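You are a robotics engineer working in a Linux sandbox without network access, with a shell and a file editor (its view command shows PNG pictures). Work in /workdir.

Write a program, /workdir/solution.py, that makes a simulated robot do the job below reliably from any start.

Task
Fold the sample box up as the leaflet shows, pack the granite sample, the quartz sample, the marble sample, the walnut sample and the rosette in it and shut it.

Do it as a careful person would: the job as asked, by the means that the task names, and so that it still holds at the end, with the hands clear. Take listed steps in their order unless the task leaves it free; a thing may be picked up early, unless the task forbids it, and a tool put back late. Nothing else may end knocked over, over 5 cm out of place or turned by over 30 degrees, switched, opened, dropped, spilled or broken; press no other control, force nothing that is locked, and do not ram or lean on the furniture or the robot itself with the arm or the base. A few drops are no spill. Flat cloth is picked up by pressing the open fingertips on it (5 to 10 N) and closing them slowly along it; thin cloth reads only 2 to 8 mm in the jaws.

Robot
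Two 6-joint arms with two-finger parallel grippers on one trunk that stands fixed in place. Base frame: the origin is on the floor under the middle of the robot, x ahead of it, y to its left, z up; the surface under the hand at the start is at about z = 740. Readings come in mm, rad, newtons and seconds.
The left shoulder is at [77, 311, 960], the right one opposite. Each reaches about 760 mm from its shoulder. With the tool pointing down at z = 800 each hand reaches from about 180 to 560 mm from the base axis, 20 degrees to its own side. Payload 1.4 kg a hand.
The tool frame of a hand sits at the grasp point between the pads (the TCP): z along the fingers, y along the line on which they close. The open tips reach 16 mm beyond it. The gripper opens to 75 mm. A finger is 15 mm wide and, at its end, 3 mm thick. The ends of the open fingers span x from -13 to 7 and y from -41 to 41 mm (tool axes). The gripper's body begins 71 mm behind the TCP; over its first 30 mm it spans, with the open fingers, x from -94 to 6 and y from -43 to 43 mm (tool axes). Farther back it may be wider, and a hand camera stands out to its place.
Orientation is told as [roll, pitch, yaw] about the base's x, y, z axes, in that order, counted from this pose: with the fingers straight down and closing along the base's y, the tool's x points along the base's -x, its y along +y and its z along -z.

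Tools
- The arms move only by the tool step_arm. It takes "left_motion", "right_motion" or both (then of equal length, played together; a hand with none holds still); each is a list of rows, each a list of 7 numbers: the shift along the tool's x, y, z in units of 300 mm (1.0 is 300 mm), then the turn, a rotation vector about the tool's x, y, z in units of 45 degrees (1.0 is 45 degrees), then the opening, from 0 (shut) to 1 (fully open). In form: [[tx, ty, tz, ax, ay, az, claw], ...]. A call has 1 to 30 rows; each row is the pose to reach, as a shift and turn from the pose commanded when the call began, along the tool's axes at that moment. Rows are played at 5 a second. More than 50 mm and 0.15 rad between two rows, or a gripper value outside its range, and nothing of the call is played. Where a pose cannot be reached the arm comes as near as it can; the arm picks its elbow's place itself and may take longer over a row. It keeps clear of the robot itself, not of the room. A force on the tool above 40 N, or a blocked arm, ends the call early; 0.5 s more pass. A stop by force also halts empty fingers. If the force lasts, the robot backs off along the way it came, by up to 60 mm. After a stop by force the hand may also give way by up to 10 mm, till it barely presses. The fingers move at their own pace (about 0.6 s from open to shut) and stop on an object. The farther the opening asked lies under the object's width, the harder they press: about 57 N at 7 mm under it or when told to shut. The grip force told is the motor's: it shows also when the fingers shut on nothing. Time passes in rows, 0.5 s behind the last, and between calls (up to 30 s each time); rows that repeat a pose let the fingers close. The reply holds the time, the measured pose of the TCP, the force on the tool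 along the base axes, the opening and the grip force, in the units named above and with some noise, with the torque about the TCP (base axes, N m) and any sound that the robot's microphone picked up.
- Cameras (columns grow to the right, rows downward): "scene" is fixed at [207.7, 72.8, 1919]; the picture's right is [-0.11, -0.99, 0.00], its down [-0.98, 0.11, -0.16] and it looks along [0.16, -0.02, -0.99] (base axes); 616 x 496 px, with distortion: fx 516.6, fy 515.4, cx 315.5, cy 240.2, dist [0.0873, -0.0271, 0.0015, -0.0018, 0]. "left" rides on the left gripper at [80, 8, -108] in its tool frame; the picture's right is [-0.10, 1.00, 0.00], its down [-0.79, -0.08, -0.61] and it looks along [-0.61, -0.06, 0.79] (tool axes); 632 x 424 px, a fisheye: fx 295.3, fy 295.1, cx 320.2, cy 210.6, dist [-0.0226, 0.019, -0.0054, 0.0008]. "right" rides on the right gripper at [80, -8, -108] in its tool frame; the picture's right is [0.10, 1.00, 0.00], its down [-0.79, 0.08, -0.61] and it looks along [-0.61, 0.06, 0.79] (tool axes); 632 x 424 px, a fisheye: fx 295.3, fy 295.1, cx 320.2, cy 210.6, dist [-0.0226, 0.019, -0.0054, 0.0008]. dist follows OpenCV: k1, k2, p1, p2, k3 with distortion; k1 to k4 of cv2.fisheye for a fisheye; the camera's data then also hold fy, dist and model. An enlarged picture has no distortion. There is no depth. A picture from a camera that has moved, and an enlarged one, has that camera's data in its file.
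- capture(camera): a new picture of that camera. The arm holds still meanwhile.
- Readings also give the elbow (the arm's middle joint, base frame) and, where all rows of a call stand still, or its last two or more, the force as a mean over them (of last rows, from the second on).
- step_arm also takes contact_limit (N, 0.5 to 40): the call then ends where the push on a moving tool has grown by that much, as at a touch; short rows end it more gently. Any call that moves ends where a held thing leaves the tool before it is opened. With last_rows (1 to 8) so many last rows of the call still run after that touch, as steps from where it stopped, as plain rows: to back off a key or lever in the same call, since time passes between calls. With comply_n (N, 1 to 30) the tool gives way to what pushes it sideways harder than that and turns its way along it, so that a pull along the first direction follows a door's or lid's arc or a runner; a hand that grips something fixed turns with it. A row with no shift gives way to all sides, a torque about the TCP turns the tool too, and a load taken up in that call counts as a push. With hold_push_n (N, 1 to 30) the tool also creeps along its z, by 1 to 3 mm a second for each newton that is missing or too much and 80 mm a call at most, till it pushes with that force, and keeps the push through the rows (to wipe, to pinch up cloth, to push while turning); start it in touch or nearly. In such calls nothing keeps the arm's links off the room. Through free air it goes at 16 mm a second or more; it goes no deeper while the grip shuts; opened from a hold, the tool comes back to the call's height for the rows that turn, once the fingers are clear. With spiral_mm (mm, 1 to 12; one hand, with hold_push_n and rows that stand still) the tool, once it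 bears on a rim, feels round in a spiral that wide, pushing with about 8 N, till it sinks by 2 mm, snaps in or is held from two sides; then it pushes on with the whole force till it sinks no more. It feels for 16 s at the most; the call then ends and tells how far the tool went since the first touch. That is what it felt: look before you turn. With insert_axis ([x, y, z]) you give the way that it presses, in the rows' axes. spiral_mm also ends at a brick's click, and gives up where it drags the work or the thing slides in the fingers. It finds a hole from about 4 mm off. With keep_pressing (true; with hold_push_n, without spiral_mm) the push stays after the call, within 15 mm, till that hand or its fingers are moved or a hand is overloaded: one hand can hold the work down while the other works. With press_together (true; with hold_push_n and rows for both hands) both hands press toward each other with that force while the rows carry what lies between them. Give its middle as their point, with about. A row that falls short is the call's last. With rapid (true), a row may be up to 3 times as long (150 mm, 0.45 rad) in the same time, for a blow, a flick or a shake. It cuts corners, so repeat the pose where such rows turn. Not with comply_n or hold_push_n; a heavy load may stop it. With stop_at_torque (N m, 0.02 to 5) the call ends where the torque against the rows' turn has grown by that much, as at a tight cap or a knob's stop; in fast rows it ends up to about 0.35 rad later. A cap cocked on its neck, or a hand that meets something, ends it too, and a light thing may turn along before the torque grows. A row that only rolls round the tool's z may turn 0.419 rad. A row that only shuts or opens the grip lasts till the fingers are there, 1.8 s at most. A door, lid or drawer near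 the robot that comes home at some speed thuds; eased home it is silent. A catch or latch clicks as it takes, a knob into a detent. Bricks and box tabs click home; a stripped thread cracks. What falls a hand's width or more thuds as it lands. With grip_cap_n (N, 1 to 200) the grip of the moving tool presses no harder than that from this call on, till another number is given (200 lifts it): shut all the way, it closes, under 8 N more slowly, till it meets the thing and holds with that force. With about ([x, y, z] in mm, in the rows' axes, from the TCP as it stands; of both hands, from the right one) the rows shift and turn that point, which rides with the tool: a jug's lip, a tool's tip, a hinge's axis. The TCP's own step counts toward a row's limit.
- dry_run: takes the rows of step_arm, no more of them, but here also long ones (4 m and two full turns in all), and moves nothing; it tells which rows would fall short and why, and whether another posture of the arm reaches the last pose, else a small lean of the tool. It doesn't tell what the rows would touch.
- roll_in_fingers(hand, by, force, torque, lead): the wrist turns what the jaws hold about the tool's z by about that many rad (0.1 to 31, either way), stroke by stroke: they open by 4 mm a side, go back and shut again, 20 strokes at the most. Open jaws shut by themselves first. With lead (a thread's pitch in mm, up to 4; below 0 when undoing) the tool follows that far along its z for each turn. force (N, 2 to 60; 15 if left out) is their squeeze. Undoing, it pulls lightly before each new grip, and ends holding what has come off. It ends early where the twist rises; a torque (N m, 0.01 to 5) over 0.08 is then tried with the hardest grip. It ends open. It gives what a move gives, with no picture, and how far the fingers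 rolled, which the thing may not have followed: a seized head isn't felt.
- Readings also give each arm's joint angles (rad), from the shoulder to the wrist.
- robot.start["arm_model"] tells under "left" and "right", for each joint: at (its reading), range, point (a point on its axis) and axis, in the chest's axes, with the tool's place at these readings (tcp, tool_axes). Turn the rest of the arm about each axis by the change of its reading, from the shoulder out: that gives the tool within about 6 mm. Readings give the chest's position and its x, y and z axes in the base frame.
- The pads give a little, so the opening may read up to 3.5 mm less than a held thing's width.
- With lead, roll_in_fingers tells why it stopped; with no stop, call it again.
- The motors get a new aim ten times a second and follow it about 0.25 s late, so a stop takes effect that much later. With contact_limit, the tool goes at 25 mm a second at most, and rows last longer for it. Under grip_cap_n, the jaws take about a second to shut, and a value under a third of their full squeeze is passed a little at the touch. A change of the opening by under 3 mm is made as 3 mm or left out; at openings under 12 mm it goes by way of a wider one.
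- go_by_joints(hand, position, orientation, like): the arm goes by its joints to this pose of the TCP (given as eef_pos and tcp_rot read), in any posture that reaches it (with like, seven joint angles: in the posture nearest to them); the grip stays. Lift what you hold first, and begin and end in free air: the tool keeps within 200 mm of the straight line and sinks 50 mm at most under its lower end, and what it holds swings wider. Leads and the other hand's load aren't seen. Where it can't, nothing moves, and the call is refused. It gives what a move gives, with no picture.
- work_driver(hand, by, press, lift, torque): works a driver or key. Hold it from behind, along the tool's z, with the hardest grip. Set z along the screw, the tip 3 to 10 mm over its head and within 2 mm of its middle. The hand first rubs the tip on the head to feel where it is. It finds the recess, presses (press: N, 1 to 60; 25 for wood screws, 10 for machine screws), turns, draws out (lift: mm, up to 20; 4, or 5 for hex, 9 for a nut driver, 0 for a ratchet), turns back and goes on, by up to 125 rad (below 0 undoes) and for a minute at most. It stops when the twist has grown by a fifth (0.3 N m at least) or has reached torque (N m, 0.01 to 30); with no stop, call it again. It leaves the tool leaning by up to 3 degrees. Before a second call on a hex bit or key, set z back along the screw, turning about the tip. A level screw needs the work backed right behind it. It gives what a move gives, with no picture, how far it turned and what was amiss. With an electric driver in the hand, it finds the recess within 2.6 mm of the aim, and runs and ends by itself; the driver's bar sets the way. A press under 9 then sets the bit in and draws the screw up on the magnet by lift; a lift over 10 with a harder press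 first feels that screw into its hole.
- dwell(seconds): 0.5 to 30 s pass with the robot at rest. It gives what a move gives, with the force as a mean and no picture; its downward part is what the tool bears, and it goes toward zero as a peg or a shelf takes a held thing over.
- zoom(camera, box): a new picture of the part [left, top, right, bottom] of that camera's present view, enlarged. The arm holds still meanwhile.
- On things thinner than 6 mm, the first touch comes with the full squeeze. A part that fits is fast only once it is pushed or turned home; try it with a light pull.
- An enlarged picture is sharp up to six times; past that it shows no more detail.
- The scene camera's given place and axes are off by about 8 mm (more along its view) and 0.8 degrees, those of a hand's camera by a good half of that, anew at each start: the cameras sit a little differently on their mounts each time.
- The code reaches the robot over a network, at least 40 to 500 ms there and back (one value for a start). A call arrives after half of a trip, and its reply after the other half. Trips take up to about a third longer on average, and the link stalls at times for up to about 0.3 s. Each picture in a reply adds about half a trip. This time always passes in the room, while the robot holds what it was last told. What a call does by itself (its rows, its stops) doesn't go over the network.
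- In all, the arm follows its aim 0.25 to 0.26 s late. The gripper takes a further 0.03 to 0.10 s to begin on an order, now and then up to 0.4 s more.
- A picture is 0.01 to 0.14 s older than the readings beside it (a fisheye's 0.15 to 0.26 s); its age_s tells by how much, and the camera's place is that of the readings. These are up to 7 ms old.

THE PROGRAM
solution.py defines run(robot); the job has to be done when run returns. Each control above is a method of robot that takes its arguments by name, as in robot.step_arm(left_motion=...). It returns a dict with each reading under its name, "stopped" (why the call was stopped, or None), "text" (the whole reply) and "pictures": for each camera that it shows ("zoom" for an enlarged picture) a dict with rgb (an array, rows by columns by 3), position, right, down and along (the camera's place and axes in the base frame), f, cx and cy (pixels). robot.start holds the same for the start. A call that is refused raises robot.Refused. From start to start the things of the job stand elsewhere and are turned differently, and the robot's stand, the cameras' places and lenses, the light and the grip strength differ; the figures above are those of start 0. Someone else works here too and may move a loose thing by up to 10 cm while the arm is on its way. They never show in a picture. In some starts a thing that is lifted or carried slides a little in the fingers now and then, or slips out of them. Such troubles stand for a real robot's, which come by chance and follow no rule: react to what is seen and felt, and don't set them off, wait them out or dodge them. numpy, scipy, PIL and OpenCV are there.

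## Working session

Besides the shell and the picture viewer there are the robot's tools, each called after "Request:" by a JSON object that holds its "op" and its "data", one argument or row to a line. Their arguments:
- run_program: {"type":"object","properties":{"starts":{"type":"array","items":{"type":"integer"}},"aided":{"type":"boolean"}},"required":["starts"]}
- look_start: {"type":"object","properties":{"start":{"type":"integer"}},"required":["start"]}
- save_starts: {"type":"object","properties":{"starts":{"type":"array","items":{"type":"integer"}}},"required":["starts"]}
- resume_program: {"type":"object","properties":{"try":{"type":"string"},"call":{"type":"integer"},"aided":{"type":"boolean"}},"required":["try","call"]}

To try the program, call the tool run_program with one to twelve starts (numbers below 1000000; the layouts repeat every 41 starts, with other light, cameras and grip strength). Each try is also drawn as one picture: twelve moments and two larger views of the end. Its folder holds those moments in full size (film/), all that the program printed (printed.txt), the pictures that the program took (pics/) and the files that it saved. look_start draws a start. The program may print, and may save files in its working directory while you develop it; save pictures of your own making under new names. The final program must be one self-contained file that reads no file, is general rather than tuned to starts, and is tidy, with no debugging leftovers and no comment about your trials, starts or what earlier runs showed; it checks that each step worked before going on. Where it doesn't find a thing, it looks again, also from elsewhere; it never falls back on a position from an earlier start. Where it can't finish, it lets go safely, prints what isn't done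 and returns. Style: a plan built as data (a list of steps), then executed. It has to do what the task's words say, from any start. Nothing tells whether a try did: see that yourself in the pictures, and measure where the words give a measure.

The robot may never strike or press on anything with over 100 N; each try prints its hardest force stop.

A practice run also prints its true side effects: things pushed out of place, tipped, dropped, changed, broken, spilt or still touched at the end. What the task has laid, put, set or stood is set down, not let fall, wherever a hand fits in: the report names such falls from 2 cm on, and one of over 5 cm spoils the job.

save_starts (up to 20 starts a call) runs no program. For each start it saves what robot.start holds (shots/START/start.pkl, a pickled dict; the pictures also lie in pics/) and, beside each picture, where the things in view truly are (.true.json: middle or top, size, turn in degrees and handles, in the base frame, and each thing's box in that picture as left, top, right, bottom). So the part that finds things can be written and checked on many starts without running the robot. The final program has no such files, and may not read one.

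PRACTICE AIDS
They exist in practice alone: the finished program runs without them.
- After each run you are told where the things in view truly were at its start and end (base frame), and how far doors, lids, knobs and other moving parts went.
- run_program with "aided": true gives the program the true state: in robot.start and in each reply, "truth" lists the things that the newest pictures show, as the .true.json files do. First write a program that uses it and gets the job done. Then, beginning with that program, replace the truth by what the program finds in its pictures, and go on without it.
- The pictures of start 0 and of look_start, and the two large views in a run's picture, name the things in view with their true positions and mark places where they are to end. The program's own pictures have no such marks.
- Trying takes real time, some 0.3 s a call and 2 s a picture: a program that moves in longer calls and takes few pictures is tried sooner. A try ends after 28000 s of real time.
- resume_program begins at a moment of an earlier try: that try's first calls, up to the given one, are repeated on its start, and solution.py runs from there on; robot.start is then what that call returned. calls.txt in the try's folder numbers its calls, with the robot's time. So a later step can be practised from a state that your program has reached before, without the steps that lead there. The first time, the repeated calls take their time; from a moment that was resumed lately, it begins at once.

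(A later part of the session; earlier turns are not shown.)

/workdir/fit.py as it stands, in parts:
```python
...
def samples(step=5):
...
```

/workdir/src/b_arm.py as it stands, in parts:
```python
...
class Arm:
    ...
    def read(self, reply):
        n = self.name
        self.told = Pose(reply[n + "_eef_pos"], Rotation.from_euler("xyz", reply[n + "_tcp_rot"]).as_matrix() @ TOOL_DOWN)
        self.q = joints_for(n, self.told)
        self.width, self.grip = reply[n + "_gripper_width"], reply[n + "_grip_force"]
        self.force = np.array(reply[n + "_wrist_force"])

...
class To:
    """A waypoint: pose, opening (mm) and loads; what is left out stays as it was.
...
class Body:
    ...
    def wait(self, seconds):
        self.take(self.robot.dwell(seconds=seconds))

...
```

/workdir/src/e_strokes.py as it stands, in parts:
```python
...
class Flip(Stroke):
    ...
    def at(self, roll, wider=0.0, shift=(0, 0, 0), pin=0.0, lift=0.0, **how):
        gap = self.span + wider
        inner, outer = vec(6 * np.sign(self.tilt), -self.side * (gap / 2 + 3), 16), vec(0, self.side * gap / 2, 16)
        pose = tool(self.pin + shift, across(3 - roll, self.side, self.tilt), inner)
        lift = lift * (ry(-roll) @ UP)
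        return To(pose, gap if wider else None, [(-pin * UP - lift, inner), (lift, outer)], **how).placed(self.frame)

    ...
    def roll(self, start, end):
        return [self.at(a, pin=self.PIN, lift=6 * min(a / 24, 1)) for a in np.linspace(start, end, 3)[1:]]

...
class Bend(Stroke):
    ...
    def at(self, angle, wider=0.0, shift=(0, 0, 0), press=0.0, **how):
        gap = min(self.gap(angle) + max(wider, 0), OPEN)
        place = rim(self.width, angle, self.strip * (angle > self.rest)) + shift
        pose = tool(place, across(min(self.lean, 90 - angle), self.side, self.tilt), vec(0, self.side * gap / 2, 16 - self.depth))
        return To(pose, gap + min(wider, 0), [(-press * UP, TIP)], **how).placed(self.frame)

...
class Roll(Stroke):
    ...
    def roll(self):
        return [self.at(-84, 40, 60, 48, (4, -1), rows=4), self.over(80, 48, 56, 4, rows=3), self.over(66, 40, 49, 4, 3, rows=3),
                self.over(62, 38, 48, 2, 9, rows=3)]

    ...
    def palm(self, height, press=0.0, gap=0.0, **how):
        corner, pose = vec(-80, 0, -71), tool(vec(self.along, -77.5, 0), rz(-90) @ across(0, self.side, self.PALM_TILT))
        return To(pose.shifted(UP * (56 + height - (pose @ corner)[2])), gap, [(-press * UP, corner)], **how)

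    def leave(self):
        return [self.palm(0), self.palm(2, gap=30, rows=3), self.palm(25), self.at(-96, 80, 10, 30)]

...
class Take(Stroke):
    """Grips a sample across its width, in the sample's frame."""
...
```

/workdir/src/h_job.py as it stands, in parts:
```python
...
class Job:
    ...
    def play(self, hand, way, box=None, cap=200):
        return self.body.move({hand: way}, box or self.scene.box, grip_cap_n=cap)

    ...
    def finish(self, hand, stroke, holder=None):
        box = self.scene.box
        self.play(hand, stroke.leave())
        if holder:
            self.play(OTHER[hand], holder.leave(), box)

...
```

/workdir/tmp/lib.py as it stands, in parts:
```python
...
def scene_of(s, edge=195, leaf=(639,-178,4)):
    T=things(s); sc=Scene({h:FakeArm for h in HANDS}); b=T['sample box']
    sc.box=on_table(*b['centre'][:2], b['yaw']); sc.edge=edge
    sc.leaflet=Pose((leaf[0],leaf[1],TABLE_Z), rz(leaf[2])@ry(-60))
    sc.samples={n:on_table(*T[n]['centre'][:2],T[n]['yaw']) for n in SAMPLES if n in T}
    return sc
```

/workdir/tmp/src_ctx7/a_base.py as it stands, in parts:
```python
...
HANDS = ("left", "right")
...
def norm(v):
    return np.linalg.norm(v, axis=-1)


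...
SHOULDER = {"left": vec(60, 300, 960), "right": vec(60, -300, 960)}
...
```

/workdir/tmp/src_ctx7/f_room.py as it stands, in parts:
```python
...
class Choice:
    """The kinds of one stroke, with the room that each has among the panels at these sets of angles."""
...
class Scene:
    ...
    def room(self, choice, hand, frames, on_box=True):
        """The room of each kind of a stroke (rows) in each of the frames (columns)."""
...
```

```bash
cd /workdir && cat src/f_room.py src/h_job.py
```

```text
# -------------------------------------------------------------------- room
# Room is counted in mm; a degree that a joint has left counts as two.

HAND_BALLS = np.array([(-44, 0, -105, 48), (85, 0, -120, 26), (40, 0, -112, 26), (-15, 0, -35, 24), (-62, 0, -52, 32),
                       (-85, 52, -70, 22), (-85, -52, -70, 22), (-5, 48, -62, 22), (-5, -48, -62, 22)], float)
BALL_RADII = np.r_[HAND_BALLS[:, 3], 44, 46, 53, 40, 45, 68]
CHEST = vec(-60, -410, 845), vec(172, 410, 918)
LEAFLET = vec(0, -210, -150), vec(297, 210, 0)    # in its own frame: x up the board, z out of its face
SAMPLE_RADIUS = 40.0
TIGHT, ROOMY = 3.0, 25.0
HOME = vec(400, -30, 225)                         # where both hands reach the box best: x, y, yaw


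def balls(hand, q):
    """The middles of balls that cover the hand and the forearm."""
    points, axes = joint_axes(hand, q)
    elbow, wrist, knuckle = (points[..., i, :] for i in (2, 3, 4))
    links = [knuckle - 56 * axes[..., 4, :], knuckle, wrist + (knuckle - wrist) / 6] + [wrist + k * (elbow - wrist) for k in (0.33, 0.6, 0.9)]
    return np.concatenate([tool_at(hand, q).spread(HAND_BALLS[:, :3]), np.stack(links, -2)], -2)


def outside(points, low, high):
    d = np.maximum(low - points, points - high)
    return norm(np.maximum(d, 0)) + np.minimum(d.max(-1), 0)


def apart(a, b):
    """The gap between two arms' balls."""
    return (norm(a[..., :, None, :] - b[..., None, :, :]) - BALL_RADII[:, None] - BALL_RADII).min((-1, -2))


def off_hand(points, gap):
    """How far points, given in the tool's frame, lie from the hand."""
    x, y, z = points[..., 0], np.abs(points[..., 1]), points[..., 2]
    flare, thick = np.interp(z, (-52, -35, 16), (-98, -57, -6)), np.interp(z, (-55, -12, 16), (25, 8, 3))
    finger = np.max([x - 6, 0.7 * (flare - x), z - 16, -71 - z, gap / 2 - y, y - gap / 2 - thick], 0)
    wrist = np.maximum(np.hypot(x + 44, y) - 40, np.abs(z + 160) - 60)
    return np.min([finger, wrist, outside(points, vec(-94, -43, -101), vec(6, 43, -71)),
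                   outside(points, vec(0, -32, -130), vec(102, 32, -92))], 0)


class Choice:
    """The kinds of one stroke, with the room that each has among the panels at these sets of angles."""

    def __init__(self, strokes, *states):
        self.strokes, self.first = strokes, strokes[0]
        keys = [s.keys() for s in strokes]
        self.poses = Pose.stack([Pose.stack([k.pose for k in way]) for way in keys])
        self.pushes = np.array([[k.wrench(k.pose) for k in way] for way in keys]).reshape(len(keys), -1, 2, 3)
        self.gaps = np.array([[k.gap or 0.0 for k in way] for way in keys])
        self.cost = np.array([s.cost for s in strokes])
        card = {}
        for touches in {s.touches for s in strokes}:
            points = np.concatenate([np.zeros((0, 3))] + [card_points(angles, touches) for angles in states])
            card[touches] = np.r_[points[points[:, 2] > 6], [(0, 0, -999)]]
        camera = self.poses.spread(np.array([(102, y, -92) for y in (-32, 32)]))[..., 2].min((1, 2))
        self.clear = np.minimum(2 * camera - 10, [10 + 3 * off_hand(self.poses[i].inv().spread(card[s.touches]), self.gaps[i, :, None]).min()
                                                  for i, s in enumerate(strokes)])


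class Act:
    """A stroke of one hand and what the other hand does meanwhile."""

    def __init__(self, angles, main, *helping):
        moved = {**angles, **main[0].moves}
        self.choices = [Choice(main, angles)] + [Choice(strokes, angles, moved) for strokes in helping]


class Cast:
    """A hand for an act, and which kind of each of its strokes to take."""

    def __init__(self, score=-99.0, room=-99.0, hand=None, picks=()):
        self.score, self.room, self.hand, self.picks = score, room, hand, picks


class Scene:
    """What is known of the table and the things on it."""

    def __init__(self, arms):
        self.arms = arms
        self.edge = self.leaflet = self.box = None
        self.angles = dict.fromkeys(PANELS, 0.0)
        self.samples = {}

    def off_furniture(self, points):
        return np.minimum(outside(points, *CHEST), outside(self.leaflet.inv() @ points, *LEAFLET))

    def off_samples(self, points, without=()):
        """The level distance from the samples on the table, for points that are low enough to meet them."""
        gaps = [norm(points[..., :2] - place.p[:2]) - SAMPLE_RADIUS for name, place in self.samples.items() if name not in without]
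        return np.where(points[..., 2] < TABLE_Z + 35, np.min(gaps + [np.full(points.shape[:-1], 999.0)], 0), 999.0)

    def box_room(self, boxes):
        points = boxes.spread(card_points(self.angles)[::3])
        return np.minimum(np.min([self.off_furniture(points), self.off_samples(points), points[..., 0] - 125], (0, -1)),
                          boxes.p[..., 0] - self.edge - 45)

    def aims(self, hand, poses, pushes):
        """The joint angles that are commanded for the tool to exert these wrenches at these poses."""
        q = joints_for(hand, poses)
        return q - self.arms[hand].offset + GIVE * joint_torques(hand, q, pushes.reshape(q.shape))

    def swept(self, choice, hand, box, picks):
        """The arm's balls at each key, both where it is and where it aims."""
        poses = box @ choice.poses[picks]
        return balls(hand, np.stack([joints_for(hand, poses), self.aims(hand, poses, choice.pushes[picks] @ box.R.T)], -2))

    def arm_room(self, hand, q):
        return np.minimum(2 * joint_room(q - self.arms[hand].offset), (self.off_furniture(balls(hand, q)) - BALL_RADII).min(-1))

    def room(self, choice, hand, frames, on_box=True):
        """The room of each kind of a stroke (rows) in each of the frames (columns)."""
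        room = np.full((len(choice.strokes), len(frames.p)), -50.0)
        for i in np.flatnonzero(choice.clear > 0) if hand in choice.first.hands else ():
            poses = frames[:, None] @ choice.poses[i]
            q = joints_for(hand, poses)
            room[i] = 2 * joint_room(q).min(1)
            near = room[i] > 0
            if not near.any():
                continue
            poses, q = poses[near], q[near]
            loaded = self.aims(hand, poses, choice.pushes[i] @ np.swapaxes(frames.R[near, None], -1, -2))
            rooms = [self.arm_room(hand, q), 2 * joint_room(loaded) + 6,
                     choice.first.farthest + 20 - norm((poses.p - SHOULDER[hand])[..., :2])]
            if on_box:
                rooms += [np.where(poses.p[..., 2] < TABLE_Z + 30, poses.p[..., 0] - self.edge - choice.gaps[i] / 2, 99),
                          self.off_samples(poses.p) - choice.gaps[i] / 2 + 15]
            room[i, near] = np.minimum(np.min(rooms, (0, 2)), choice.clear[i])
        return np.minimum(room, ROOMY)

    def promise(self, act, boxes):
        """The best score that the act's main stroke has with the box at each of these poses."""
        main = act.choices[0]
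        return np.max([np.where(r > TIGHT, r - main.cost[:, None], -50) for r in (self.room(main, h, boxes) for h in HANDS)], (0, 1))

    def cast(self, act, box, on_box=True):
        best, main = Cast(), act.choices[0]
        for hand in HANDS:
            other, room = OTHER[hand], self.room(main, hand, box[None], on_box)[:, 0]
            order = [i for i in np.argsort(main.cost - room)[:8] if room[i] > 0]
            helping = []
            for choice in act.choices[1:] if order else ():
                own = self.room(choice, other, box[None])[:, 0]
                able = np.flatnonzero(own >= min(own.max(), 0.1))
                helping.append((able, own[able], choice.cost[able], self.swept(choice, other, box, able)))
            for i in order:
                body, picks, least, cost = self.swept(main, hand, box, i), [i], room[i], main.cost[i]
                for (able, own, costs, others), keys in zip(helping, main.first.beside) if least - cost > best.score else ():
                    own = np.minimum(np.minimum(own, least), apart(others[:, :, None], body[keys]).min((1, 2, 3)) - 4)
                    j = np.argmax(np.where(own > TIGHT, own - costs / 2, own - 50))
                    picks, least, cost = picks + [able[j]], own[j], cost + costs[j] / 2
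                score = least - cost - 30 * (least < TIGHT)
                if score > best.score and len(picks) == len(act.choices):
                    best = Cast(score, least, hand, picks)
        return best

    def handles(self):
        """The grips for carrying; a side that is set upright would press the back wall down with its ear."""
        upright = (0,) if self.angles["back wall"] > 12 else (78, 92)
        return [s for side in SIDES for s in Pinch.kinds(side + " side", self.angles, upright)]

    def carrying(self, act, wishes):
        """How to carry the box to where the act, and if it can be the wished ones, have room: [(hand, handle, poses)]."""
        here = vec(*self.box.p[:2], self.box.yaw())
        cells = np.stack(np.meshgrid(30.0 * np.arange(-11, 12), 35.0 * np.arange(-12, 13), 15.0 * np.arange(24), indexing="ij"), -1) + here
        boxes, start = on_table(*np.moveaxis(cells, -1, 0)), (11, 12, 0)
        free = (np.abs(cells[..., 0] - 420) < 200) & (np.abs(cells[..., 1] + 50) < 330)
        free[[0, -1]] = free[:, [0, -1]] = False
        free[free] = self.box_room(boxes[free]) > min(12, self.box_room(self.box) - 1)
        free[start] = True
        handles = Choice(self.handles(), self.angles)
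        handles.clear[[s.rest < 45 for s in handles.strokes]] = -1
        able = np.zeros((1 + 2 * len(handles.strokes), *free.shape), bool)
        able[0] = free
        able[1:, free] = np.concatenate([self.room(handles, h, boxes[free]) for h in HANDS]) > 8
        node = np.full(able.shape, -1)
        node[able] = np.arange(able.sum())
        held = able.copy()
        held[0] = False
        links = [(np.broadcast_to(node[0], able.shape)[held], node[held], 4 + np.r_[0, handles.cost, handles.cost][np.nonzero(held)[0]] / 8)]
        for step in list(product((-1, 0, 1), repeat=3))[:13]:
            beside = np.roll(node, step, (1, 2, 3))
            both = held & (beside >= 0)
            links.append((node[both], beside[both], np.full(both.sum(), 0.25 * norm(step))))
        a, b, length = (np.concatenate(column) for column in zip(*links))
        graph = csr_matrix((length, (a, b)), (able.sum(),) * 2)
        effort, before = csgraph.dijkstra(graph, False, node[0][start], return_predecessors=True)
        ends = np.flatnonzero(np.isfinite(effort[:free.sum()]))
        places, away = boxes[free][ends], cells[free][ends] - HOME
        bonus = np.minimum(self.box_room(places), 35) / 6 - effort[ends] - norm(away[:, :2]) / 80 - np.abs(wrap(away[:, 2])) / 30
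        acts, weights = [act] + wishes, [1.0] + [0.7 ** k / 2 for k in range(len(wishes))]
        promise = [self.promise(a, places) for a in acts]
        bound = bonus + promise[0] + sum(w * np.maximum(p, -5) for w, p in zip(weights[1:], promise[1:]))
        best, end = -np.inf, None
        for k in np.argsort(-bound)[:250]:
            if bound[k] <= best or promise[0][k] < -40:
                break
            total = bound[k]
            for a, w, p in zip(acts, weights, promise):
                if total > best and len(a.choices) > 1 and p[k] > -40:
                    cast, floor = self.cast(a, places[k]), -np.inf if a is act else -5
                    total += w * (max(cast.score if cast.room > TIGHT else -np.inf, floor) - max(p[k], floor))
            if total > best:
                best, end = total, ends[k]
        if end is None:
            return None
        path, spots = [], np.argwhere(able)
        while end >= 0:
            path, end = [spots[end]] + path, before[end]
        count = len(handles.strokes)
        return [(HANDS[(layer - 1) // count], (layer - 1) % count, [boxes[tuple(s[1:])] for s in run])
                for layer, run in groupby(path, lambda s: s[0]) if layer]


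# ----------------------------------------------------------------- the job

PARK = {hand: Pose((235, s * 480, 960), rz(-s * 50) @ TOOL_DOWN) for hand, s in (("left", 1), ("right", -1))}
RAISED = 13.0    # a panel that stands off the table by this angle can be forked


def differ(a, b):
    """How far the corners of the box lie apart at two poses."""
    return norm(a.p - b.p) + 2 * abs(wrap(a.yaw() - b.yaw()))


class Job:
    def __init__(self, robot):
        self.body = Body(robot)
        self.arms = self.body.arms
        self.scene = Scene(self.arms)
        self.eyes = Eyes(self.body, self.scene)
        self.coming = []

    # Moving about

    def way_room(self, hand, stops, gap):
        """The room along a way by the joints: at its tightest, and at its two ends."""
        scene, other = self.scene, self.arms[OTHER[hand]]
        stops = np.clip(stops, LOWEST + 1, HIGHEST - 1)
        q = np.concatenate([np.linspace(a, b, 10) for a, b in zip(stops, stops[1:])]) + self.arms[hand].offset
        tools, body = tool_at(hand, q), balls(hand, q)
        rooms = [apart(body, balls(other.name, other.q + other.offset)), (scene.off_furniture(body) - BALL_RADII).min(-1),
                 tools.p[:, 2] - TABLE_Z - 40]
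        if scene.box:
            rooms.append(off_hand(tools.inv().spread(scene.box @ card_points(scene.angles)), gap).min(-1))
        rooms = np.array(rooms)
        return (rooms - np.minimum(rooms[:, [0, -1]].min(1) - 3, 20)[:, None]).min()

    def travel(self, hand, goal, gap=None):
        """Takes a hand through free air."""
        arm = self.arms[hand]
        gap = arm.gap if gap is None else gap
        start, end = arm.q_goal, arm.solve(goal)
        ways = [[end]]
        for height in (870, 930, 1000, 1080):
            first, last = (arm.solve(p.shifted(UP * max(0, height - p.p[2]))) for p in (arm.goal, goal))
            ways += [[first, last, end], [first, arm.solve(PARK[hand].shifted(UP * max(0, height - 960))), last, end]]
        ways = ways[:1] + ways[1::2] + ways[2::2]
        rooms = [self.way_room(hand, [start] + way, gap) for way in ways]
        stop = self.body.move({hand: self.body.swing(hand, ways[np.argmax(np.minimum(rooms, 0))], gap) + [To(rows=2)]}, rapid=True)
        if arm.in_doubt and not stop:
            self.body.wait(0.6)
            arm.recover_aim()
            stop = self.body.move({hand: [To(goal, gap, rows=2)]})
        return stop

    def park(self, *hands):
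        for hand in hands or HANDS:
            if norm(self.arms[hand].goal.p - PARK[hand].p) > 20:
                self.travel(hand, PARK[hand])

    def hover(self, hand, stroke):
        """Takes a hand to where a stroke begins and looks; tells whether the box is about where it was thought to be."""
        box, first = self.scene.box, stroke.keys()[0]
        stop = self.travel(hand, box @ first.pose, first.gap)
        self.eyes.check_box(hand)
        return not stop and differ(box, self.scene.box) < 25

    def play(self, hand, way, box=None, cap=200):
        return self.body.move({hand: way}, box or self.scene.box, grip_cap_n=cap)

    # Making room

    def carry(self, hand, pick, boxes):
        self.park(OTHER[hand])
        if not self.hover(hand, self.scene.handles()[pick]):
            return False
        handle, end = self.scene.handles()[pick], boxes[-1]
        way = [to.placed(self.scene.box) for to in handle.land()] + [handle.at(out=2).placed(box) for box in boxes[1:]]
        stop = self.play(hand, way + [handle.at(rows=3).placed(end)], Pose())
        self.scene.box = self.arms[hand].pose @ handle.at().pose.inv()
        self.scene.box = on_table(*self.scene.box.p[:2], self.scene.box.yaw())
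        self.play(hand, handle.leave())
        self.eyes.check_box(hand)
        return not stop and differ(end, self.scene.box) < 30

    def arrange(self, step):
        """Finds a hand with room for the step, carrying the box where it must."""
        scene = self.scene
        for attempt in range(6):
            act = step.act(scene.angles)
            cast = scene.cast(act, scene.box)
            if cast.score > (9 if attempt == 0 else -5) and cast.room > 7:
                break
            legs = scene.carrying(act, self.wishes(step))
            if legs is None and cast.room <= TIGHT and scene.samples:
                self.clear_away()
            elif not legs:
                break
            else:
                all(self.carry(*leg) for leg in legs)
        else:
            cast = scene.cast(step.act(scene.angles), scene.box)
        if cast.room <= 0:
            raise Trouble("no hand has room for it")
        return cast

    def wishes(self, step):
        angles, acts = self.scene.angles, []
        for before, after in zip([step] + self.coming, self.coming[:3]):
            angles = {**angles, **before.leaves}
            acts.append(after.act(angles))
        return acts

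    def begin(self, step):
        """Has the helping hand hold the box and the main hand hover; gives the main hand and the strokes."""
        for _ in range(4):
            cast = self.arrange(step)
            hand, helper = cast.hand, OTHER[cast.hand]

            def strokes():
                return [kinds[i] for kinds, i in zip(step.kinds(self.scene.angles), cast.picks)]

            if len(cast.picks) > 1:
                self.park(hand)
                if not self.hover(helper, strokes()[1]):
                    continue
                holder = strokes()[1]
                self.play(helper, holder.land())
                self.hover(hand, strokes()[0])
                return hand, [strokes()[0], holder] + strokes()[2:]
            self.park(helper)
            if self.hover(hand, strokes()[0]):
                return hand, strokes()
        raise Trouble("the box does not stay in its place")

    def finish(self, hand, stroke, holder=None):
        box = self.scene.box
        self.play(hand, stroke.leave())
        if holder:
            self.play(OTHER[hand], holder.leave(), box)

    # Folding

    def flip(self, step):
        hand, (flip,) = self.begin(step)
        roll = 0
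        stop = self.play(hand, flip.land()) or self.play(hand, [To(gap=0)], cap=flip.SQUEEZE)
        if not stop and flip.gripped(self.arms[hand].width):
            for k in (1, 2):
                stop = stop or self.play(hand, flip.roll(roll, k * flip.ROLL / 2), cap=flip.SQUEEZE + k % 2)
                roll = roll if stop else k * flip.ROLL / 2
        self.play(hand, flip.leave(roll))
        self.eyes.check_box(hand, step.leaves)

    def crease(self, step):
        """Forks a panel, bends it over, holds it there till the crease has set and lets it spring back."""
        hand, strokes = self.begin(step)
        if not self.play(hand, strokes[0].fork() + strokes[0].bend()):
            self.body.wait(4)
        self.finish(hand, *strokes)
        self.eyes.check_box(hand, step.leaves)

    def backing(self, hand, roll, box, finger=1):
        """Where the tip of the finger that backs the front wall is."""
        arm = self.arms[hand]
        return box.inv() @ (arm.pose @ vec(0, finger * roll.side * arm.width / 2, 16))

    def back_up(self, hand, roll, gap, load):
        """Plays a waypoint of the beak and moves its aim till the backing fingertip holds the wall upright."""
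        for _ in range(4):
            if self.play(hand, [roll.beak(gap, load)]):
                return False
            miss = -84 - self.backing(hand, roll, self.scene.box)[1]
            print(gap, load, 'lead', roll.lead, tip(self, hand, vec(0, roll.side * self.arms[hand].width / 2, 16)))
            if abs(miss) < 2.5:
                return True
            roll.lead += 0.8 * miss
        return False

    def roll(self, step):
        hand, (roll, holder, *pinches, second) = self.begin(step)
        first = next(pinch for pinch in pinches if pinch.name != second.name)
        helper, box, self.body.heard = OTHER[hand], self.scene.box, ""
        N = lambda h, text: (print(tip(self, hand, vec(0, roll.side * self.arms[hand].width / 2, 16)), '|', tip(self, helper)), self.eyes.note(h, text))
        self.play(hand, roll.land() + roll.stand())
        ok = self.back_up(hand, roll, 70, 0) and not self.play(hand, [roll.beak(24, 0)]) and self.back_up(hand, roll, 24, 1)
        N(hand, "beak")
        if not ok or abs(self.backing(hand, roll, box)[2] - 38) > 11: raise Trouble('beak')
        self.play(helper, holder.leave())
        self.scene.angles.update(roll.moves)
        self.travel(helper, box @ first.keys()[0].pose, first.keys()[0].gap)
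        self.play(helper, first.land())
        N(helper, "A")
        self.play(helper, first.leave())
        self.travel(helper, box @ second.keys()[0].pose, second.keys()[0].gap)
        self.play(helper, second.land(10))
        N(helper, "B")
        save_state(self, 'B', hand, roll, second)
        self.roll2(step, hand, roll, second)

    def roll2(self, step, hand, roll, second):
        helper = OTHER[hand]
        N = lambda h, text: (print(tip(self, hand, vec(0, -roll.side * self.arms[hand].width / 2, 16))), self.eyes.note(h, text))
        roll.lead = 0
        self.play(hand, roll.roll())
        N(hand, "rolled")
        self.play(helper, second.leave())
        self.park(helper)
        height = 60
        for press in (16, 24, 24, 30, 30, 30, 30, 30):
            self.play(hand, [roll.push(height - 5, press)])
            self.body.wait(1)
            height = self.backing(hand, roll, self.scene.box, -1)[2]
            N(hand, "pushed %d" % press)
            if height < 35:
                break
        self.play(hand, [roll.palm(0, 22, rows=6)])
        N(hand, "squeezed " + self.body.heard)
        self.play(hand, [To(rows=2)], cap=5)
        self.play(hand, [roll.palm(0, 33, rows=4)], cap=5)
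        for _ in range(7):
            self.body.wait(3)
            N(hand, "pressed " + self.body.heard)
        self.finish(hand, roll)
        self.eyes.check_box(hand, step.leaves)


class Step:
    """One step of the plan: what does it, its strokes (the main one first) and the angles that it is to leave."""

    def __init__(self, title, do, kinds, leaves, least, tries=4):
        self.title, self.do, self.kinds, self.leaves, self.least, self.tries = title, do, kinds, leaves, least, tries

    def act(self, angles):
        return Act(angles, *self.kinds(angles))

    def done(self, scene):
        return all(scene.angles[name] >= angle for name, angle in self.least.items())


def bend_steps(title, name, least):
    return [Step(title, Job.flip, lambda angles: [Flip.kinds(name, angles)], {name: 16}, {name: RAISED}, 7),
            Step(title, Job.crease, lambda angles: [Bend.kinds(name, angles)], {name: 70}, {name: least})]


def ear_step(name):
    return Step(f"fold the {name} in", Job.crease, lambda angles: [Twist.kinds(name, angles), Hold.kinds((-25, 0, 25))], {name: 63}, {name: 52})


def roll_kinds(angles):
    right, left = (Pinch.kinds(side + " side", angles, (95,), (-50, -25, 0, 25, 50)) for side in SIDES)
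    return [Roll.kinds(angles), Hold.kinds((20, 40)), right, left, right + left]


def make_plan(sides):
    plan = []
    for side in sides:
        plan += bend_steps(f"fold the {side} side up", side + " side", 61)
    plan += bend_steps("crease the inner wall", "inner wall", 58)
    for name in (sides[0] + " lid wing", sides[1] + " lid wing", "lid flap"):
        plan += bend_steps(f"crease the {name}", name, 61)
    plan += [ear_step(f"{side} {end} ear") for end in ("front", "back") for side in sides]
    plan += [Step("lift the back wall", Job.crease, lambda angles: [Heave.kinds(angles), Hold.kinds((-40, -10))],
                  {"back wall": 34}, {"back wall": 29}),
             Step("fold the back wall up", Job.crease, lambda angles: [Shove.kinds(angles), Hold.kinds((-58, -45))],
                  {"back wall": 52}, {"back wall": 47}),
             Step("fold the front wall up", Job.crease, lambda angles: [Raise.kinds(angles), Hold.kinds((10, 35))],
                  {"front wall": 36}, {"front wall": 26}),
             Step("roll the inner wall in", Job.roll, roll_kinds,
                  {"front wall": 90, "wall top": 85, "inner wall": 95, "right side": 89, "left side": 89}, {"front wall": 84, "wall top": 68}, 1)]
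    return plan
```

```bash
cd /workdir && cat runs/068_start39/printed.txt | cut -c1-220 | head -70; echo ------; cat runs/070_start39/printed.txt | cut -c1-220 | head -60; cat exp/e35.py; ls exp | tail -30 | tr '\n' ' '
```

```text
l tip [ 41.2 -42.6  66.9] goal [ 42.  -46.   62.4] F [-0.8 -0.9  9.1] w 49.6 g 1 off 54/0.17
#413 left rolled: box [418, -88, 741] y206 t0 RS=92 WT=4 IW=73 RFE=90 FW=90 RBE=89 BW=47 RW=63 LS=75
l tip [ 38.9 -44.8  52.5] goal [ 42.  -47.3  55.1] F [ 0.5 -0.7 13.7] w 39.1 g 6 off 78/0.22
#418 left pushed 16: box [418, -88, 741] y206 t0 IW=95 WT=4 RFE=90 FW=90 RS=79 LS=80 RBE=76 BW=45 LBE=77 RW=63
l tip [ 38.7 -47.8  40.4] goal [ 42.  -49.6  47.6] F [-0.1  1.9 20.1] w 36.5 g 5 off 108/0.33
#421 left pushed 24: box [418, -88, 741] y206 t0 WT=10 IW=106 RFE=90 FW=90 RS=81 LS=84 RBE=78 BW=45 LBE=81 RW=63
l tip [ 38.6 -54.1  32.4] goal [ 42.  -56.3  35.5] F [ 0.1  0.2 21.8] w 28.9 g 9 off 107/0.30
#424 left pushed 24: box [418, -88, 741] y206 t0 WT=19 IW=114 RFE=90 FW=90 RS=84 LS=84 RBE=81 BW=45 LBE=81 RW=63
l tip [ 41.5 -61.8  25.2] goal [ 42.  -67.4  19. ] F [-3.1 -1.4 24.6] w 20.4 g 41 off 104/0.22
#426 left squeezed : box [418, -88, 741] y206 t0 WT=36 IW=117 RFE=90 FW=90 RS=86 LS=86 RBE=83 BW=45 LBE=83
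l tip [ 34.8 -71.7   8.8] goal [ 42.1 -71.1  19. ] F [ 2.6  2.4 23.2] w 13.0 g 4 off 88/0.14
#429 left pressed : box [417, -87, 742] y206 t0 IW=119 FW=90 RFE=90 WT=56 RS=88 LS=88 RBE=84 BW=45 LBE=84
l tip [ 34.5 -73.9   8.5] goal [ 42.  -73.1  19. ] F [ 2.4  1.6 25.4] w 8.9 g 43 off 88/0.14
#431 left squeezed : box [418, -89, 742] y205 t0 IW=121 FW=90 RFE=90 WT=59 RS=88 LS=88 RBE=85 BW=45 LBE=85
l tip [ 33.9 -72.7   8.5] goal [ 42.1 -72.9  19. ] F [ 2.2  0.  24.5] w 9.5 g 8 off 88/0.14
#434 left pressed : box [418, -89, 742] y205 t0 IW=118 FW=90 RFE=90 WT=62 RS=88 LS=88 RBE=85 BW=45 LBE=85
l tip [ 34.6 -74.    8.3] goal [ 42.  -73.1  19. ] F [ 0.9  1.3 23.9] w 8.9 g 54 off 87/0.14
#436 left squeezed : box [418, -89, 742] y205 t0 IW=117 FW=90 RFE=90 WT=63 RS=88 LS=88 RBE=85 BW=45 LBE=85
l tip [ 33.9 -72.5   8.4] goal [ 42.1 -72.9  19. ] F [ 2.5  0.6 24. ] w 9.5 g 9 off 88/0.14
#439 left pressed : box [418, -89, 742] y205 t0 IW=113 FW=90 RFE=90 WT=67 RS=88 LS=88 RBE=85 BW=45 LBE=85
l tip [ 34.4 -74.2   7.7] goal [ 42.  -73.1  19. ] F [ 1.2  3.5 23.7] w 9.0 g 54 off 87/0.14
#441 left squeezed : box [418, -89, 741] y205 t0 IW=113 FW=90 RFE=90 WT=67 RS=88 LS=88 RBE=85 BW=45 LBE=85
l tip [ 34.1 -72.9   7.7] goal [ 42.1 -72.8  19. ] F [ 2.7  0.9 23.9] w 9.6 g 8 off 87/0.14
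#444 left pressed : box [418, -89, 742] y205 t0 IW=110 FW=90 RFE=90 WT=71 RS=88 LS=88 RBE=85 BW=45 LBE=85
l tip [ 34.2 -73.4   7.5] goal [ 42.  -73.1  19. ] F [ 2.3  1.  24.7] w 9.0 g 54 off 87/0.14
#446 left squeezed : box [418, -89, 742] y205 t0 IW=110 FW=90 RFE=90 WT=71 RS=88 LS=88 RBE=85 BW=45 LBE=85
l tip [ 33.4 -72.4   7.5] goal [ 42.1 -72.8  19. ] F [ 2.5 -0.6 23.9] w 9.6 g 9 off 88/0.14
#449 left pressed : box [418, -89, 742] y205 t0 IW=105 FW=90 RFE=90 WT=75 RS=89 LS=89 RBE=85 BW=45 LBE=85
[state 449 t=-1] pressed
l tip [ 33.2 -72.4   7.1] goal [ 42.1 -72.8  19. ] F [ 3.2 -0.2 24.4] w 9.6 g 9 off 87/0.14
#451 left pressed : box [418, -89, 742] y205 t0 IW=101 FW=90 RFE=90 WT=79 RS=89 LS=89 RBE=85 BW=45 LBE=85
#452 pressed: box [418, -89, 742] y205 t0 IW=101 FW=90 RFE=90 WT=79 RS=89 LS=89 RBE=86 BW=45 LBE=86
#454 left {'front wall': 90, 'wall top': 85, 'inner wall': 95, 'right side': 89, 'left side': 89}: box [417, -85, 741] y207 t0 WT=74 RFE=90 IW=105 FW=90 RS=88 LS=88 RBE=85 BW=44 LBE=85
[state 454 t=-1] end
------
l tip [ 41.2 -42.6  66.9] goal [ 42.  -46.   62.4] F [-0.8 -0.9  9.1] w 49.6 g 1 off 54/0.17
#413 left rolled: box [418, -88, 741] y206 t0 RS=92 WT=4 IW=73 RFE=90 FW=90 RBE=89 BW=47 RW=63 LS=75
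l tip [ 38.  -44.8  52.3] goal [ 42.  -47.3  55.1] F [ 0.5  0.3 14.7] w 39.1 g 6 off 78/0.22
#418 left pushed 16: box [418, -88, 741] y206 t0 IW=95 WT=4 RFE=90 FW=90 RS=79 LS=80 RBE=76 BW=45 LBE=77 RW=63
l tip [ 38.2 -48.6  39.6] goal [ 42.  -49.8  47.4] F [-0.6  3.4 22.5] w 36.2 g 12 off 108/0.32
#421 left pushed 24: box [418, -88, 741] y206 t0 WT=10 IW=107 RFE=90 FW=90 RS=81 LS=82 RBE=78 BW=45 LBE=79 RW=63
l tip [ 38.7 -54.8  32.4] goal [ 42.  -56.9  34.6] F [ 0.  1. 23.] w 28.2 g 7 off 108/0.30
#424 left pushed 24: box [418, -88, 741] y206 t0 WT=20 IW=114 RFE=90 FW=90 RS=84 LS=84 RBE=81 BW=45 LBE=81 RW=63
l tip [ 41.6 -63.5  29. ] goal [ 42.  -69.   16.7] F [ 0.3 -3.6 25.5] w 17.2 g 53 off 90/0.18
#426 left squeezed : box [418, -88, 741] y206 t0 WT=40 IW=118 RFE=90 FW=90 RS=86 LS=86 RBE=83 BW=45 LBE=83 RW=63
l tip [ 42.6 -69.3  24.9] goal [ 42.  -72.1  16.7] F [-1.7  2.5 27. ] w 11.0 g 7 off 97/0.19
#430 left pressed : box [419, -89, 742] y207 t0 WT=55 IW=119 RFE=90 FW=90 RS=88 LS=88 RBE=84 BW=44 LBE=84
l tip [ 42.7 -69.4  24.7] goal [ 42.  -72.1  16.7] F [-2.8  1.1 26.3] w 10.9 g 7 off 97/0.19
#432 left pressed : box [419, -89, 742] y207 t0 WT=57 IW=117 RFE=90 FW=90 RS=88 LS=88 RBE=84 BW=44 LBE=84
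l tip [ 42.7 -69.1  24.6] goal [ 42.  -72.1  16.7] F [-1.9  1.6 26.5] w 10.9 g 7 off 97/0.18
#434 left pressed : box [419, -89, 742] y207 t0 WT=60 IW=115 RFE=90 FW=90 RS=88 LS=88 RBE=84 BW=44 LBE=84
l tip [ 42.7 -69.2  24.2] goal [ 42.  -72.1  16.7] F [-2.3  2.4 25.7] w 11.0 g 7 off 97/0.18
#436 left pressed : box [419, -89, 742] y207 t0 WT=64 IW=112 RFE=90 FW=90 RS=88 LS=88 RBE=85 BW=44 LBE=85
l tip [ 42.6 -69.7  23.7] goal [ 42.  -72.1  16.7] F [-1.9  1.7 26.5] w 10.9 g 7 off 96/0.19
#438 left pressed : box [419, -88, 742] y207 t0 WT=68 IW=109 RFE=90 FW=90 RS=88 LS=88 RBE=85 BW=44 LBE=85
l tip [ 42.6 -69.7  23.4] goal [ 42.  -72.1  16.7] F [-2.1  1.9 27.2] w 10.9 g 7 off 96/0.19
#440 left pressed : box [419, -88, 742] y207 t0 WT=70 IW=107 RFE=90 FW=90 RS=88 LS=88 RBE=85 BW=44 LBE=85
l tip [ 42.6 -69.7  23.4] goal [ 42.  -72.2  16.7] F [-1.4  1.7 26.3] w 10.8 g 7 off 96/0.19
#442 left pressed : box [419, -88, 742] y207 t0 WT=70 IW=107 RFE=90 FW=90 RS=88 LS=88 RBE=85 BW=44 LBE=85
#444 left {'front wall': 90, 'wall top': 85, 'inner wall': 95, 'right side': 89, 'left side': 89}: box [409, -73, 760] y205 t13 WT=40 IW=74 RFE=88 FW=80 RS=85 LS=85 RBE=81 BW=41 LBE=81
[state 444 t=-1] end
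def run(robot):
    job, hand, roll, second = load_state(robot, '065_start39', 411)
    roll.along = 42; job.body.heard = ""
    job.roll2(make_plan(job.sides)[19], hand, roll, second)
    save_state(job, 'end')
e14.py e15.py e16.py e17.py e18.py e19.py e2.py e20.py e21.py e22.py e23.py e24.py e25.py e26.py e27.py e28.py e29.py e3.py e30.py e31.py e32.py e33.py e34.py e35.py e4.py e5.py e6.py e7.py e8.py e9.py 
```

```bash
cd /workdir && python3 - <<'EOF'
import re
p='src/h_job.py'; s=open(p).read()
a=s.index('        self.play(hand, [roll.palm(0, 22, rows=6)])')
b=s.index('        self.finish(hand, roll)')
s=s[:a]+'''        self.play(hand, [roll.palm(0, 22, rows=6)])
        N(hand, "squeezed " + self.body.heard)
        for k in range(11):
            self.play(hand, [To(rows=1)])
            self.play(hand, [roll.palm(0, 30)], cap=7)
            self.body.wait(3.5)
            N(hand, "pressed " + self.body.heard)
'''+s[b:]
open(p,'w').write(s)
p='src/e_strokes.py'; s=open(p).read()
s=s.replace("return [self.palm(0), self.palm(2, gap=30, rows=3), self.palm(25), self.at(-96, 80, 10, 30)]","return [self.palm(0), self.palm(2, gap=70, rows=3), self.palm(30, gap=70), self.at(-116, 90, 10, 70)]")
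open(p,'w').write(s)
EOF
cat tmp/lib.py; ./mk.sh exp/e35.py
```

```text
import glob,time,sys
sys.path.insert(0,'/workdir/tmp')
exec(''.join(open(f).read() for f in sorted(glob.glob('/workdir/src/[a-z]_*.py'))))
np.set_printoptions(precision=1, suppress=True, linewidth=220)
from lay import things
class FakeArm: offset=np.zeros(6)
def scene_of(s, edge=195, leaf=(639,-178,4)):
    T=things(s); sc=Scene({h:FakeArm for h in HANDS}); b=T['sample box']
    sc.box=on_table(*b['centre'][:2], b['yaw']); sc.edge=edge
    sc.leaflet=Pose((leaf[0],leaf[1],TABLE_Z), rz(leaf[2])@ry(-60))
    sc.samples={n:on_table(*T[n]['centre'][:2],T[n]['yaw']) for n in SAMPLES if n in T}
    return sc
```

Request:
{"op": "resume_program", "data": {
  "try": "065_start39",
  "call": 411,
  "aided": true
}}

```text
start 39: the program ran to its end; ended at 1081 s after 61 calls; force stops 0; side effects: none; picture: runs/071_start39/film.png
truly, at the start (base frame, mm): sample box middle [420.0, -113.0, 741.0], turned -165.0 degrees; granite sample middle [377.0, 186.0, 750.0], turned 70.0 degrees; sample box inside top [420.0, -114.0, 743.0], turned -165.0 degrees; quartz sample middle [477.0, 130.0, 750.0], turned -102.0 degrees; marble sample middle [259.0, 308.0, 750.0], turned 135.0 degrees; walnut sample middle [607.0, 226.0, 749.0], turned -94.0 degrees; rosette middle [506.0, 245.0, 750.0], turned -142.0 degrees; sample box right front ear middle [275.0, -39.0, 741.0], turned to -0.0 degrees (shut 90.0, open 0.0); sample box inner wall middle [378.0, 47.0, 741.0], turned to -0.0 degrees (shut 90.0, open 0.0); sample box right side middle [301.0, -143.0, 741.0], turned to 0.0 degrees (shut 90.0, open 0.0); sample box front wall middle [393.0, -9.0, 741.0], turned to -0.0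 degrees (shut 90.0, open 0.0); sample box wall top middle [386.0, 19.0, 741.0], turned to -0.0 degrees (shut 90.0, open 0.0); sample box left front ear middle [511.0, 22.0, 741.0], turned to -0.0 degrees (shut 90.0, open 0.0); sample box right back ear middle [328.0, -246.0, 741.0], turned to 0.0 degrees (shut 90.0, open 0.0); sample box back wall middle [447.0, -216.0, 741.0], turned to -0.0 degrees (shut 90.0, open 0.0); sample box left side middle [538.0, -82.0, 741.0], turned to 0.0 degrees (shut 90.0, open 0.0)
truly, at the end (base frame, mm): sample box middle [420.0, -93.0, 741.0], turned -154.0 degrees; granite sample middle [377.0, 186.0, 750.0], turned 70.0 degrees; sample box inside top [421.0, -95.0, 743.0], turned -154.0 degrees; quartz sample middle [477.0, 130.0, 750.0], turned -102.0 degrees; marble sample middle [259.0, 308.0, 750.0], turned 135.0 degrees; walnut sample middle [607.0, 226.0, 749.0], turned -94.0 degrees; rosette middle [506.0, 245.0, 750.0], turned -142.0 degrees; sample box wall top middle [386.0, -23.0, 793.0], turned to 81.3 degrees (shut 90.0, open 0.0); sample box right front ear middle [325.0, -53.0, 768.0], turned to 89.6 degrees (shut 90.0, open 0.0); sample box inner wall middle [387.0, -27.0, 768.0], turned to 97.8 degrees (shut 90.0, open 0.0); sample box front wall middle [384.0, -20.0, 767.0], turned to 89.5 degrees (shut 90.0, open 0.0); sample box right side middle [333.0, -136.0, 767.0], turned to 88.8 degrees (shut 90.0, open 0.0); sample box left side middle [507.0, -51.0, 767.0], turned to 88.8 degrees (shut 90.0, open 0.0); sample box right back ear middle [395.0, -196.0, 768.0], turned to 85.5 degrees (shut 90.0, open 0.0); sample box back wall middle [465.0, -183.0, 759.0], turned to 44.2 degrees (shut 90.0, open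 0.0); sample box left back ear middle [518.0, -135.0, 768.0], turned to 85.5 degrees (shut 90.0, open 0.0)
truly, parts that move: sample box right front ear turns from 90 (shut) to 0 (open) degrees: -0 at the start, -0 to 90.8 on the way, 89.6 at the end; sample box inner wall turns from 90 (shut) to 0 (open) degrees: -0 at the start, -0 to 124.2 on the way, 97.8 at the end; sample box right side turns from 90 (shut) to 0 (open) degrees: 0 at the start, 0 to 92 on the way, 88.8 at the end; sample box front wall turns from 90 (shut) to 0 (open) degrees: -0 at the start, -0 to 90.6 on the way, 89.5 at the end; sample box wall top turns from 90 (shut) to 0 (open) degrees: -0 at the start, -0 to 82.5 on the way, 81.3 at the end; sample box left front ear turns from 90 (shut) to 0 (open) degrees: -0 at the start, -0 to -0 on the way, -0 at the end; sample box right back ear turns from 90 (shut) to 0 (open) degrees: 0 at the start, 0 to 88.7 on the way, 85.5 at the end; sample box back wall turns from 90 (shut) to 0 (open) degrees: -0 at the start, -0 to 47.3 on the way, 44.2 at the end
[ 42.  -72.3  16.7] F [-0.4  2.2 26.5] w 10.6 g 6 off 95/0.18
#430 left pressed : box [419, -89, 742] y206 t0 WT=59 IW=118 FW=90 RFE=90 RS=88 LS=88 RBE=85 BW=45 LBE=85
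l tip [ 41.2 -69.6  20.8] goal [ 42.  -72.8  16.7] F [ 0.2 -0.5 26.4] w 9.6 g 10 off 95/0.18
#434 left pressed : box [420, -89, 742] y207 t0 WT=66 IW=114 FW=90 RFE=90 RS=88 LS=88 RBE=85 BW=45 LBE=85
l tip [ 40.8 -69.9  20.1] goal [ 42.  -72.7  16.7] F [-0.7  1.8 25.3] w 9.8 g 10 off 94/0.18
#438 left pressed : box [420, -89, 742] y207 t0 WT=75 IW=106 FW=90 RFE=90 RS=88 LS=88 RBE=85 BW=44 LBE=85
  <440 step_arm of 1 rows: None | heard: click, click>
l tip [ 41.3 -69.8  19.2] goal [ 42.  -72.7  16.7] F [-0.9  1.8 26. ] w 9.8 g 9 off 93/0.18
#442 left pressed click, click: box [420, -89, 742] y207 t0 WT=80 IW=100 FW=90 RFE=90 RS=89 LS=89 RBE=85 BW=44 LBE=85
l tip [ 41.4 -69.9  19.1] goal [ 42.  -72.7  16.7] F [-0.9  2.3 25.8] w 9.8 g 9 off 93/0.18
#446 left pressed click, click: box [420, -89, 742] y207 t0 WT=80 IW=100 FW=90 RFE=90 RS=89 LS=89 RBE=85 BW=44 LBE=85
l tip [ 40.8 -70.3  19.2] goal [ 42.  -72.7  16.7] F [-1.1  1.6 25.7] w 9.8 g 8 off 93/0.18
#450 left pressed click, click: box [420, -89, 742] y207 t0 WT=81 IW=99 FW=90 RFE=90 RS=89 LS=89 RBE=85 BW=44 LBE=85
l tip [ 40.6 -70.5  19.1] goal [ 42.  -72.7  16.7] F [ 0.  -0.4 26.4] w 9.8 g 8 off 93/0.18
#454 left pressed click, click: box [420, -89, 742] y207 t0 WT=81 IW=99 FW=90 RFE=90 RS=89 LS=89 RBE=85 BW=44 LBE=85
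l tip [ 40.7 -70.3  19.1] goal [ 42.  -72.7  16.7] F [-1.9  1.4 25.3] w 9.8 g 8 off 93/0.18
#458 left pressed click, click: box [420, -89, 742] y207 t0 WT=82 IW=99 FW=90 RFE=90 RS=89 LS=89 RBE=85 BW=44 LBE=85
l tip [ 40.4 -70.6  19. ] goal [ 42.  -72.7  16.7] F [-0.1 -1.2 26.9] w 9.8 g 8 off 93/0.18
#462 left pressed click, click: box [420, -89, 742] y207 t0 WT=82 IW=99 FW=90 RFE=90 RS=89 LS=89 RBE=86 BW=44 LBE=86
l tip [ 41.  -70.4  19. ] goal [ 42.  -72.7  16.7] F [ 0.1 -1.1 25.6] w 9.8 g 8 off 93/0.18
#466 left pressed click, click: box [420, -89, 742] y207 t0 WT=82 IW=98 FW=90 RFE=90 RS=89 LS=89 RBE=86 BW=44 LBE=86
l tip [ 40.3 -70.9  19.1] goal [ 42.  -72.7  16.7] F [ 0.5 -0.7 26.5] w 9.7 g 8 off 93/0.17
#470 left pressed click, click: box [419, -89, 742] y207 t0 WT=82 IW=98 FW=90 RFE=90 RS=89 LS=89 RBE=86 BW=44 LBE=86
#472 left {'front wall': 90, 'wall top': 85, 'inner wall': 95, 'right side': 89, 'left side': 89}: box [420, -93, 741] y206 t0 WT=81 RFE=90 IW=98 FW=90 RS=89 LS=89 RBE=86 BW=44 LBE=86
[state 472 t=-1] end
```

```bash
cd /workdir; cat tmp/lay.py; cat tmp/t4.py; cat > tmp/t9.py <<'EOF'
exec(open('/workdir/tmp/lib.py').read())
for s in range(41):
    sc=scene_of(s, 150, (900,-178,0)); out=[]
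    for n,p in sc.samples.items():
        res={}
        for h in HANDS:
            Take.hands=HANDS
            kinds=Take.kinds(n,(-30,-15,0,12,22,33,40),(0,))
            ch=Choice(kinds, sc.angles); ch.clear[:]=25
            r=sc.room(ch,h,p[None],False)[:,0]
            res[h]=sorted({k.tilt for k,x in zip(kinds,r) if x>5})
        if not {0,12,22}&set(res['left']): out.append('%s(%d,%d r%d) L%s R%s'%(n[:3],*p.p[:2],norm((p.p-SHOULDER['left'])[:2]),res['left'],res['right']))
    print(s,len(sc.samples),' '.join(out))
EOF
python3 tmp/t9.py
```

```text
import json,glob,numpy as np
def things(s):
    out={}
    for f in glob.glob(f'/workdir/shots/{s}/pics/*.true.json'):
        t=json.load(open(f)); t=t if isinstance(t,list) else t.get('things',t)
        for x in t: out[x['name']]=x
    return out
NAMES=['granite sample','quartz sample','marble sample','walnut sample','rosette']
if __name__=='__main__':
  for s in range(41):
    T=things(s); b=T['sample box']; o=[]
    for n in NAMES:
        if n not in T: o.append(n[:3]+' ?'); continue
        c=np.array(T[n]['centre'][:2]); d=c-(60,300); r=np.linalg.norm(d); az=np.degrees(np.arctan2(d[1],d[0]))
        off=(T[n]['yaw']-az+45)%90-45 if n[0]!='w' else (T[n]['yaw']-az+90)%180-90
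        if r>520: o.append('%s(%d,%d) r%d o%d'%(n[:3],*c,r,off))
    print(s,b['centre'][:2],b['yaw']%360,' '.join(o))
exec(open('/workdir/tmp/lib.py').read())
class J(Job):
    def __init__(s, scene): s.scene=scene; s.coming=[]
    def carry(s, hand, pick, boxes):
        h=s.scene.handles()[pick]
        print('      carry',hand,h.touches[0],'n',len(boxes),boxes[-1].p[:2],'%.0f'%(boxes[-1].yaw()%360)); s.scene.box=boxes[-1]; return True
    def clear_away(s):
        n=min(s.scene.samples,key=lambda n:s.scene.samples[n].p[1]); print('      CLEAR',n); del s.scene.samples[n]
def sim(s, *a):
    sc=scene_of(s,*a); j=J(sc)
    sides=sorted(SIDES,key=lambda d:-sc.cast(Act(sc.angles,Flip.kinds(d+' side',sc.angles)),sc.box).score)
    plan=make_plan(sides); print('== layout',s,sc.box.p[:2],sc.box.yaw())
    for i,st in enumerate(plan):
        j.coming=plan[i+1:]; t=time.time()
        try: c=j.arrange(st); print('%-30s %s room %.0f score %.0f  %.1fs'%(st.title,c.hand,c.room,c.score,time.time()-t))
        except Trouble as e: print(st.title,'FAIL')
        sc.angles.update(st.leaves)
if __name__=='__main__': sim(39)
0 5 qua(652,25 r652) L[] R[]
1 5 
2 5 
3 5 gra(216,153 r214) L[-30] R[]
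4 5 ros(636,149 r595) L[33, 40] R[]
5 5 
6 5 gra(696,92 r669) L[] R[] qua(636,-21 r659) L[] R[40]
7 5 gra(675,168 r629) L[40] R[]
8 5 gra(680,74 r659) L[] R[] ros(664,215 r609) L[40] R[]
9 5 
10 5 mar(716,65 r696) L[] R[] ros(623,212 r569) L[-30, 33, 40] R[]
11 5 mar(672,187 r622) L[33, 40] R[]
12 5 qua(569,26 r578) L[33, 40] R[40]
13 5 ros(669,82 r646) L[] R[]
14 5 qua(669,110 r637) L[40] R[]
15 5 wal(245,-66 r410) L[-30, -15, 40] R[-30, -15]
16 5 
17 5 gra(662,128 r626) L[40] R[]
18 5 qua(679,190 r628) L[40] R[]
19 5 ros(211,-1 r336) L[-30] R[-30]
20 5 wal(204,168 r195) L[] R[] ros(237,291 r177) L[-30, -15] R[]
21 5 mar(624,165 r579) L[33, 40] R[]
22 5 mar(582,33 r586) L[33, 40] R[33, 40]
23 5 gra(635,12 r643) L[40] R[] wal(277,94 r299) L[-30, -15] R[]
24 5 wal(589,206 r537) L[] R[]
25 5 gra(610,139 r573) L[-30, -15, 33, 40] R[]
26 5 
27 5 wal(619,23 r623) L[40] R[] ros(671,133 r633) L[40] R[]
28 5 
29 5 gra(250,13 r344) L[-30, -15, 40] R[-30, -15, 40]
30 5 qua(592,104 r566) L[33, 40] R[]
31 5 qua(605,35 r606) L[33, 40] R[40]
32 5 
33 5 mar(726,218 r671) L[] R[]
34 5 
35 5 qua(684,137 r644) L[40] R[]
36 5 mar(586,80 r570) L[-30, 33, 40] R[] ros(568,-20 r600) L[40] R[33, 40]
37 5 
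38 5 qua(629,127 r594) L[33, 40] R[]
39 5 mar(259,308 r199) L[-30, -15] R[] wal(607,226 r551) L[] R[]
40 5 
```

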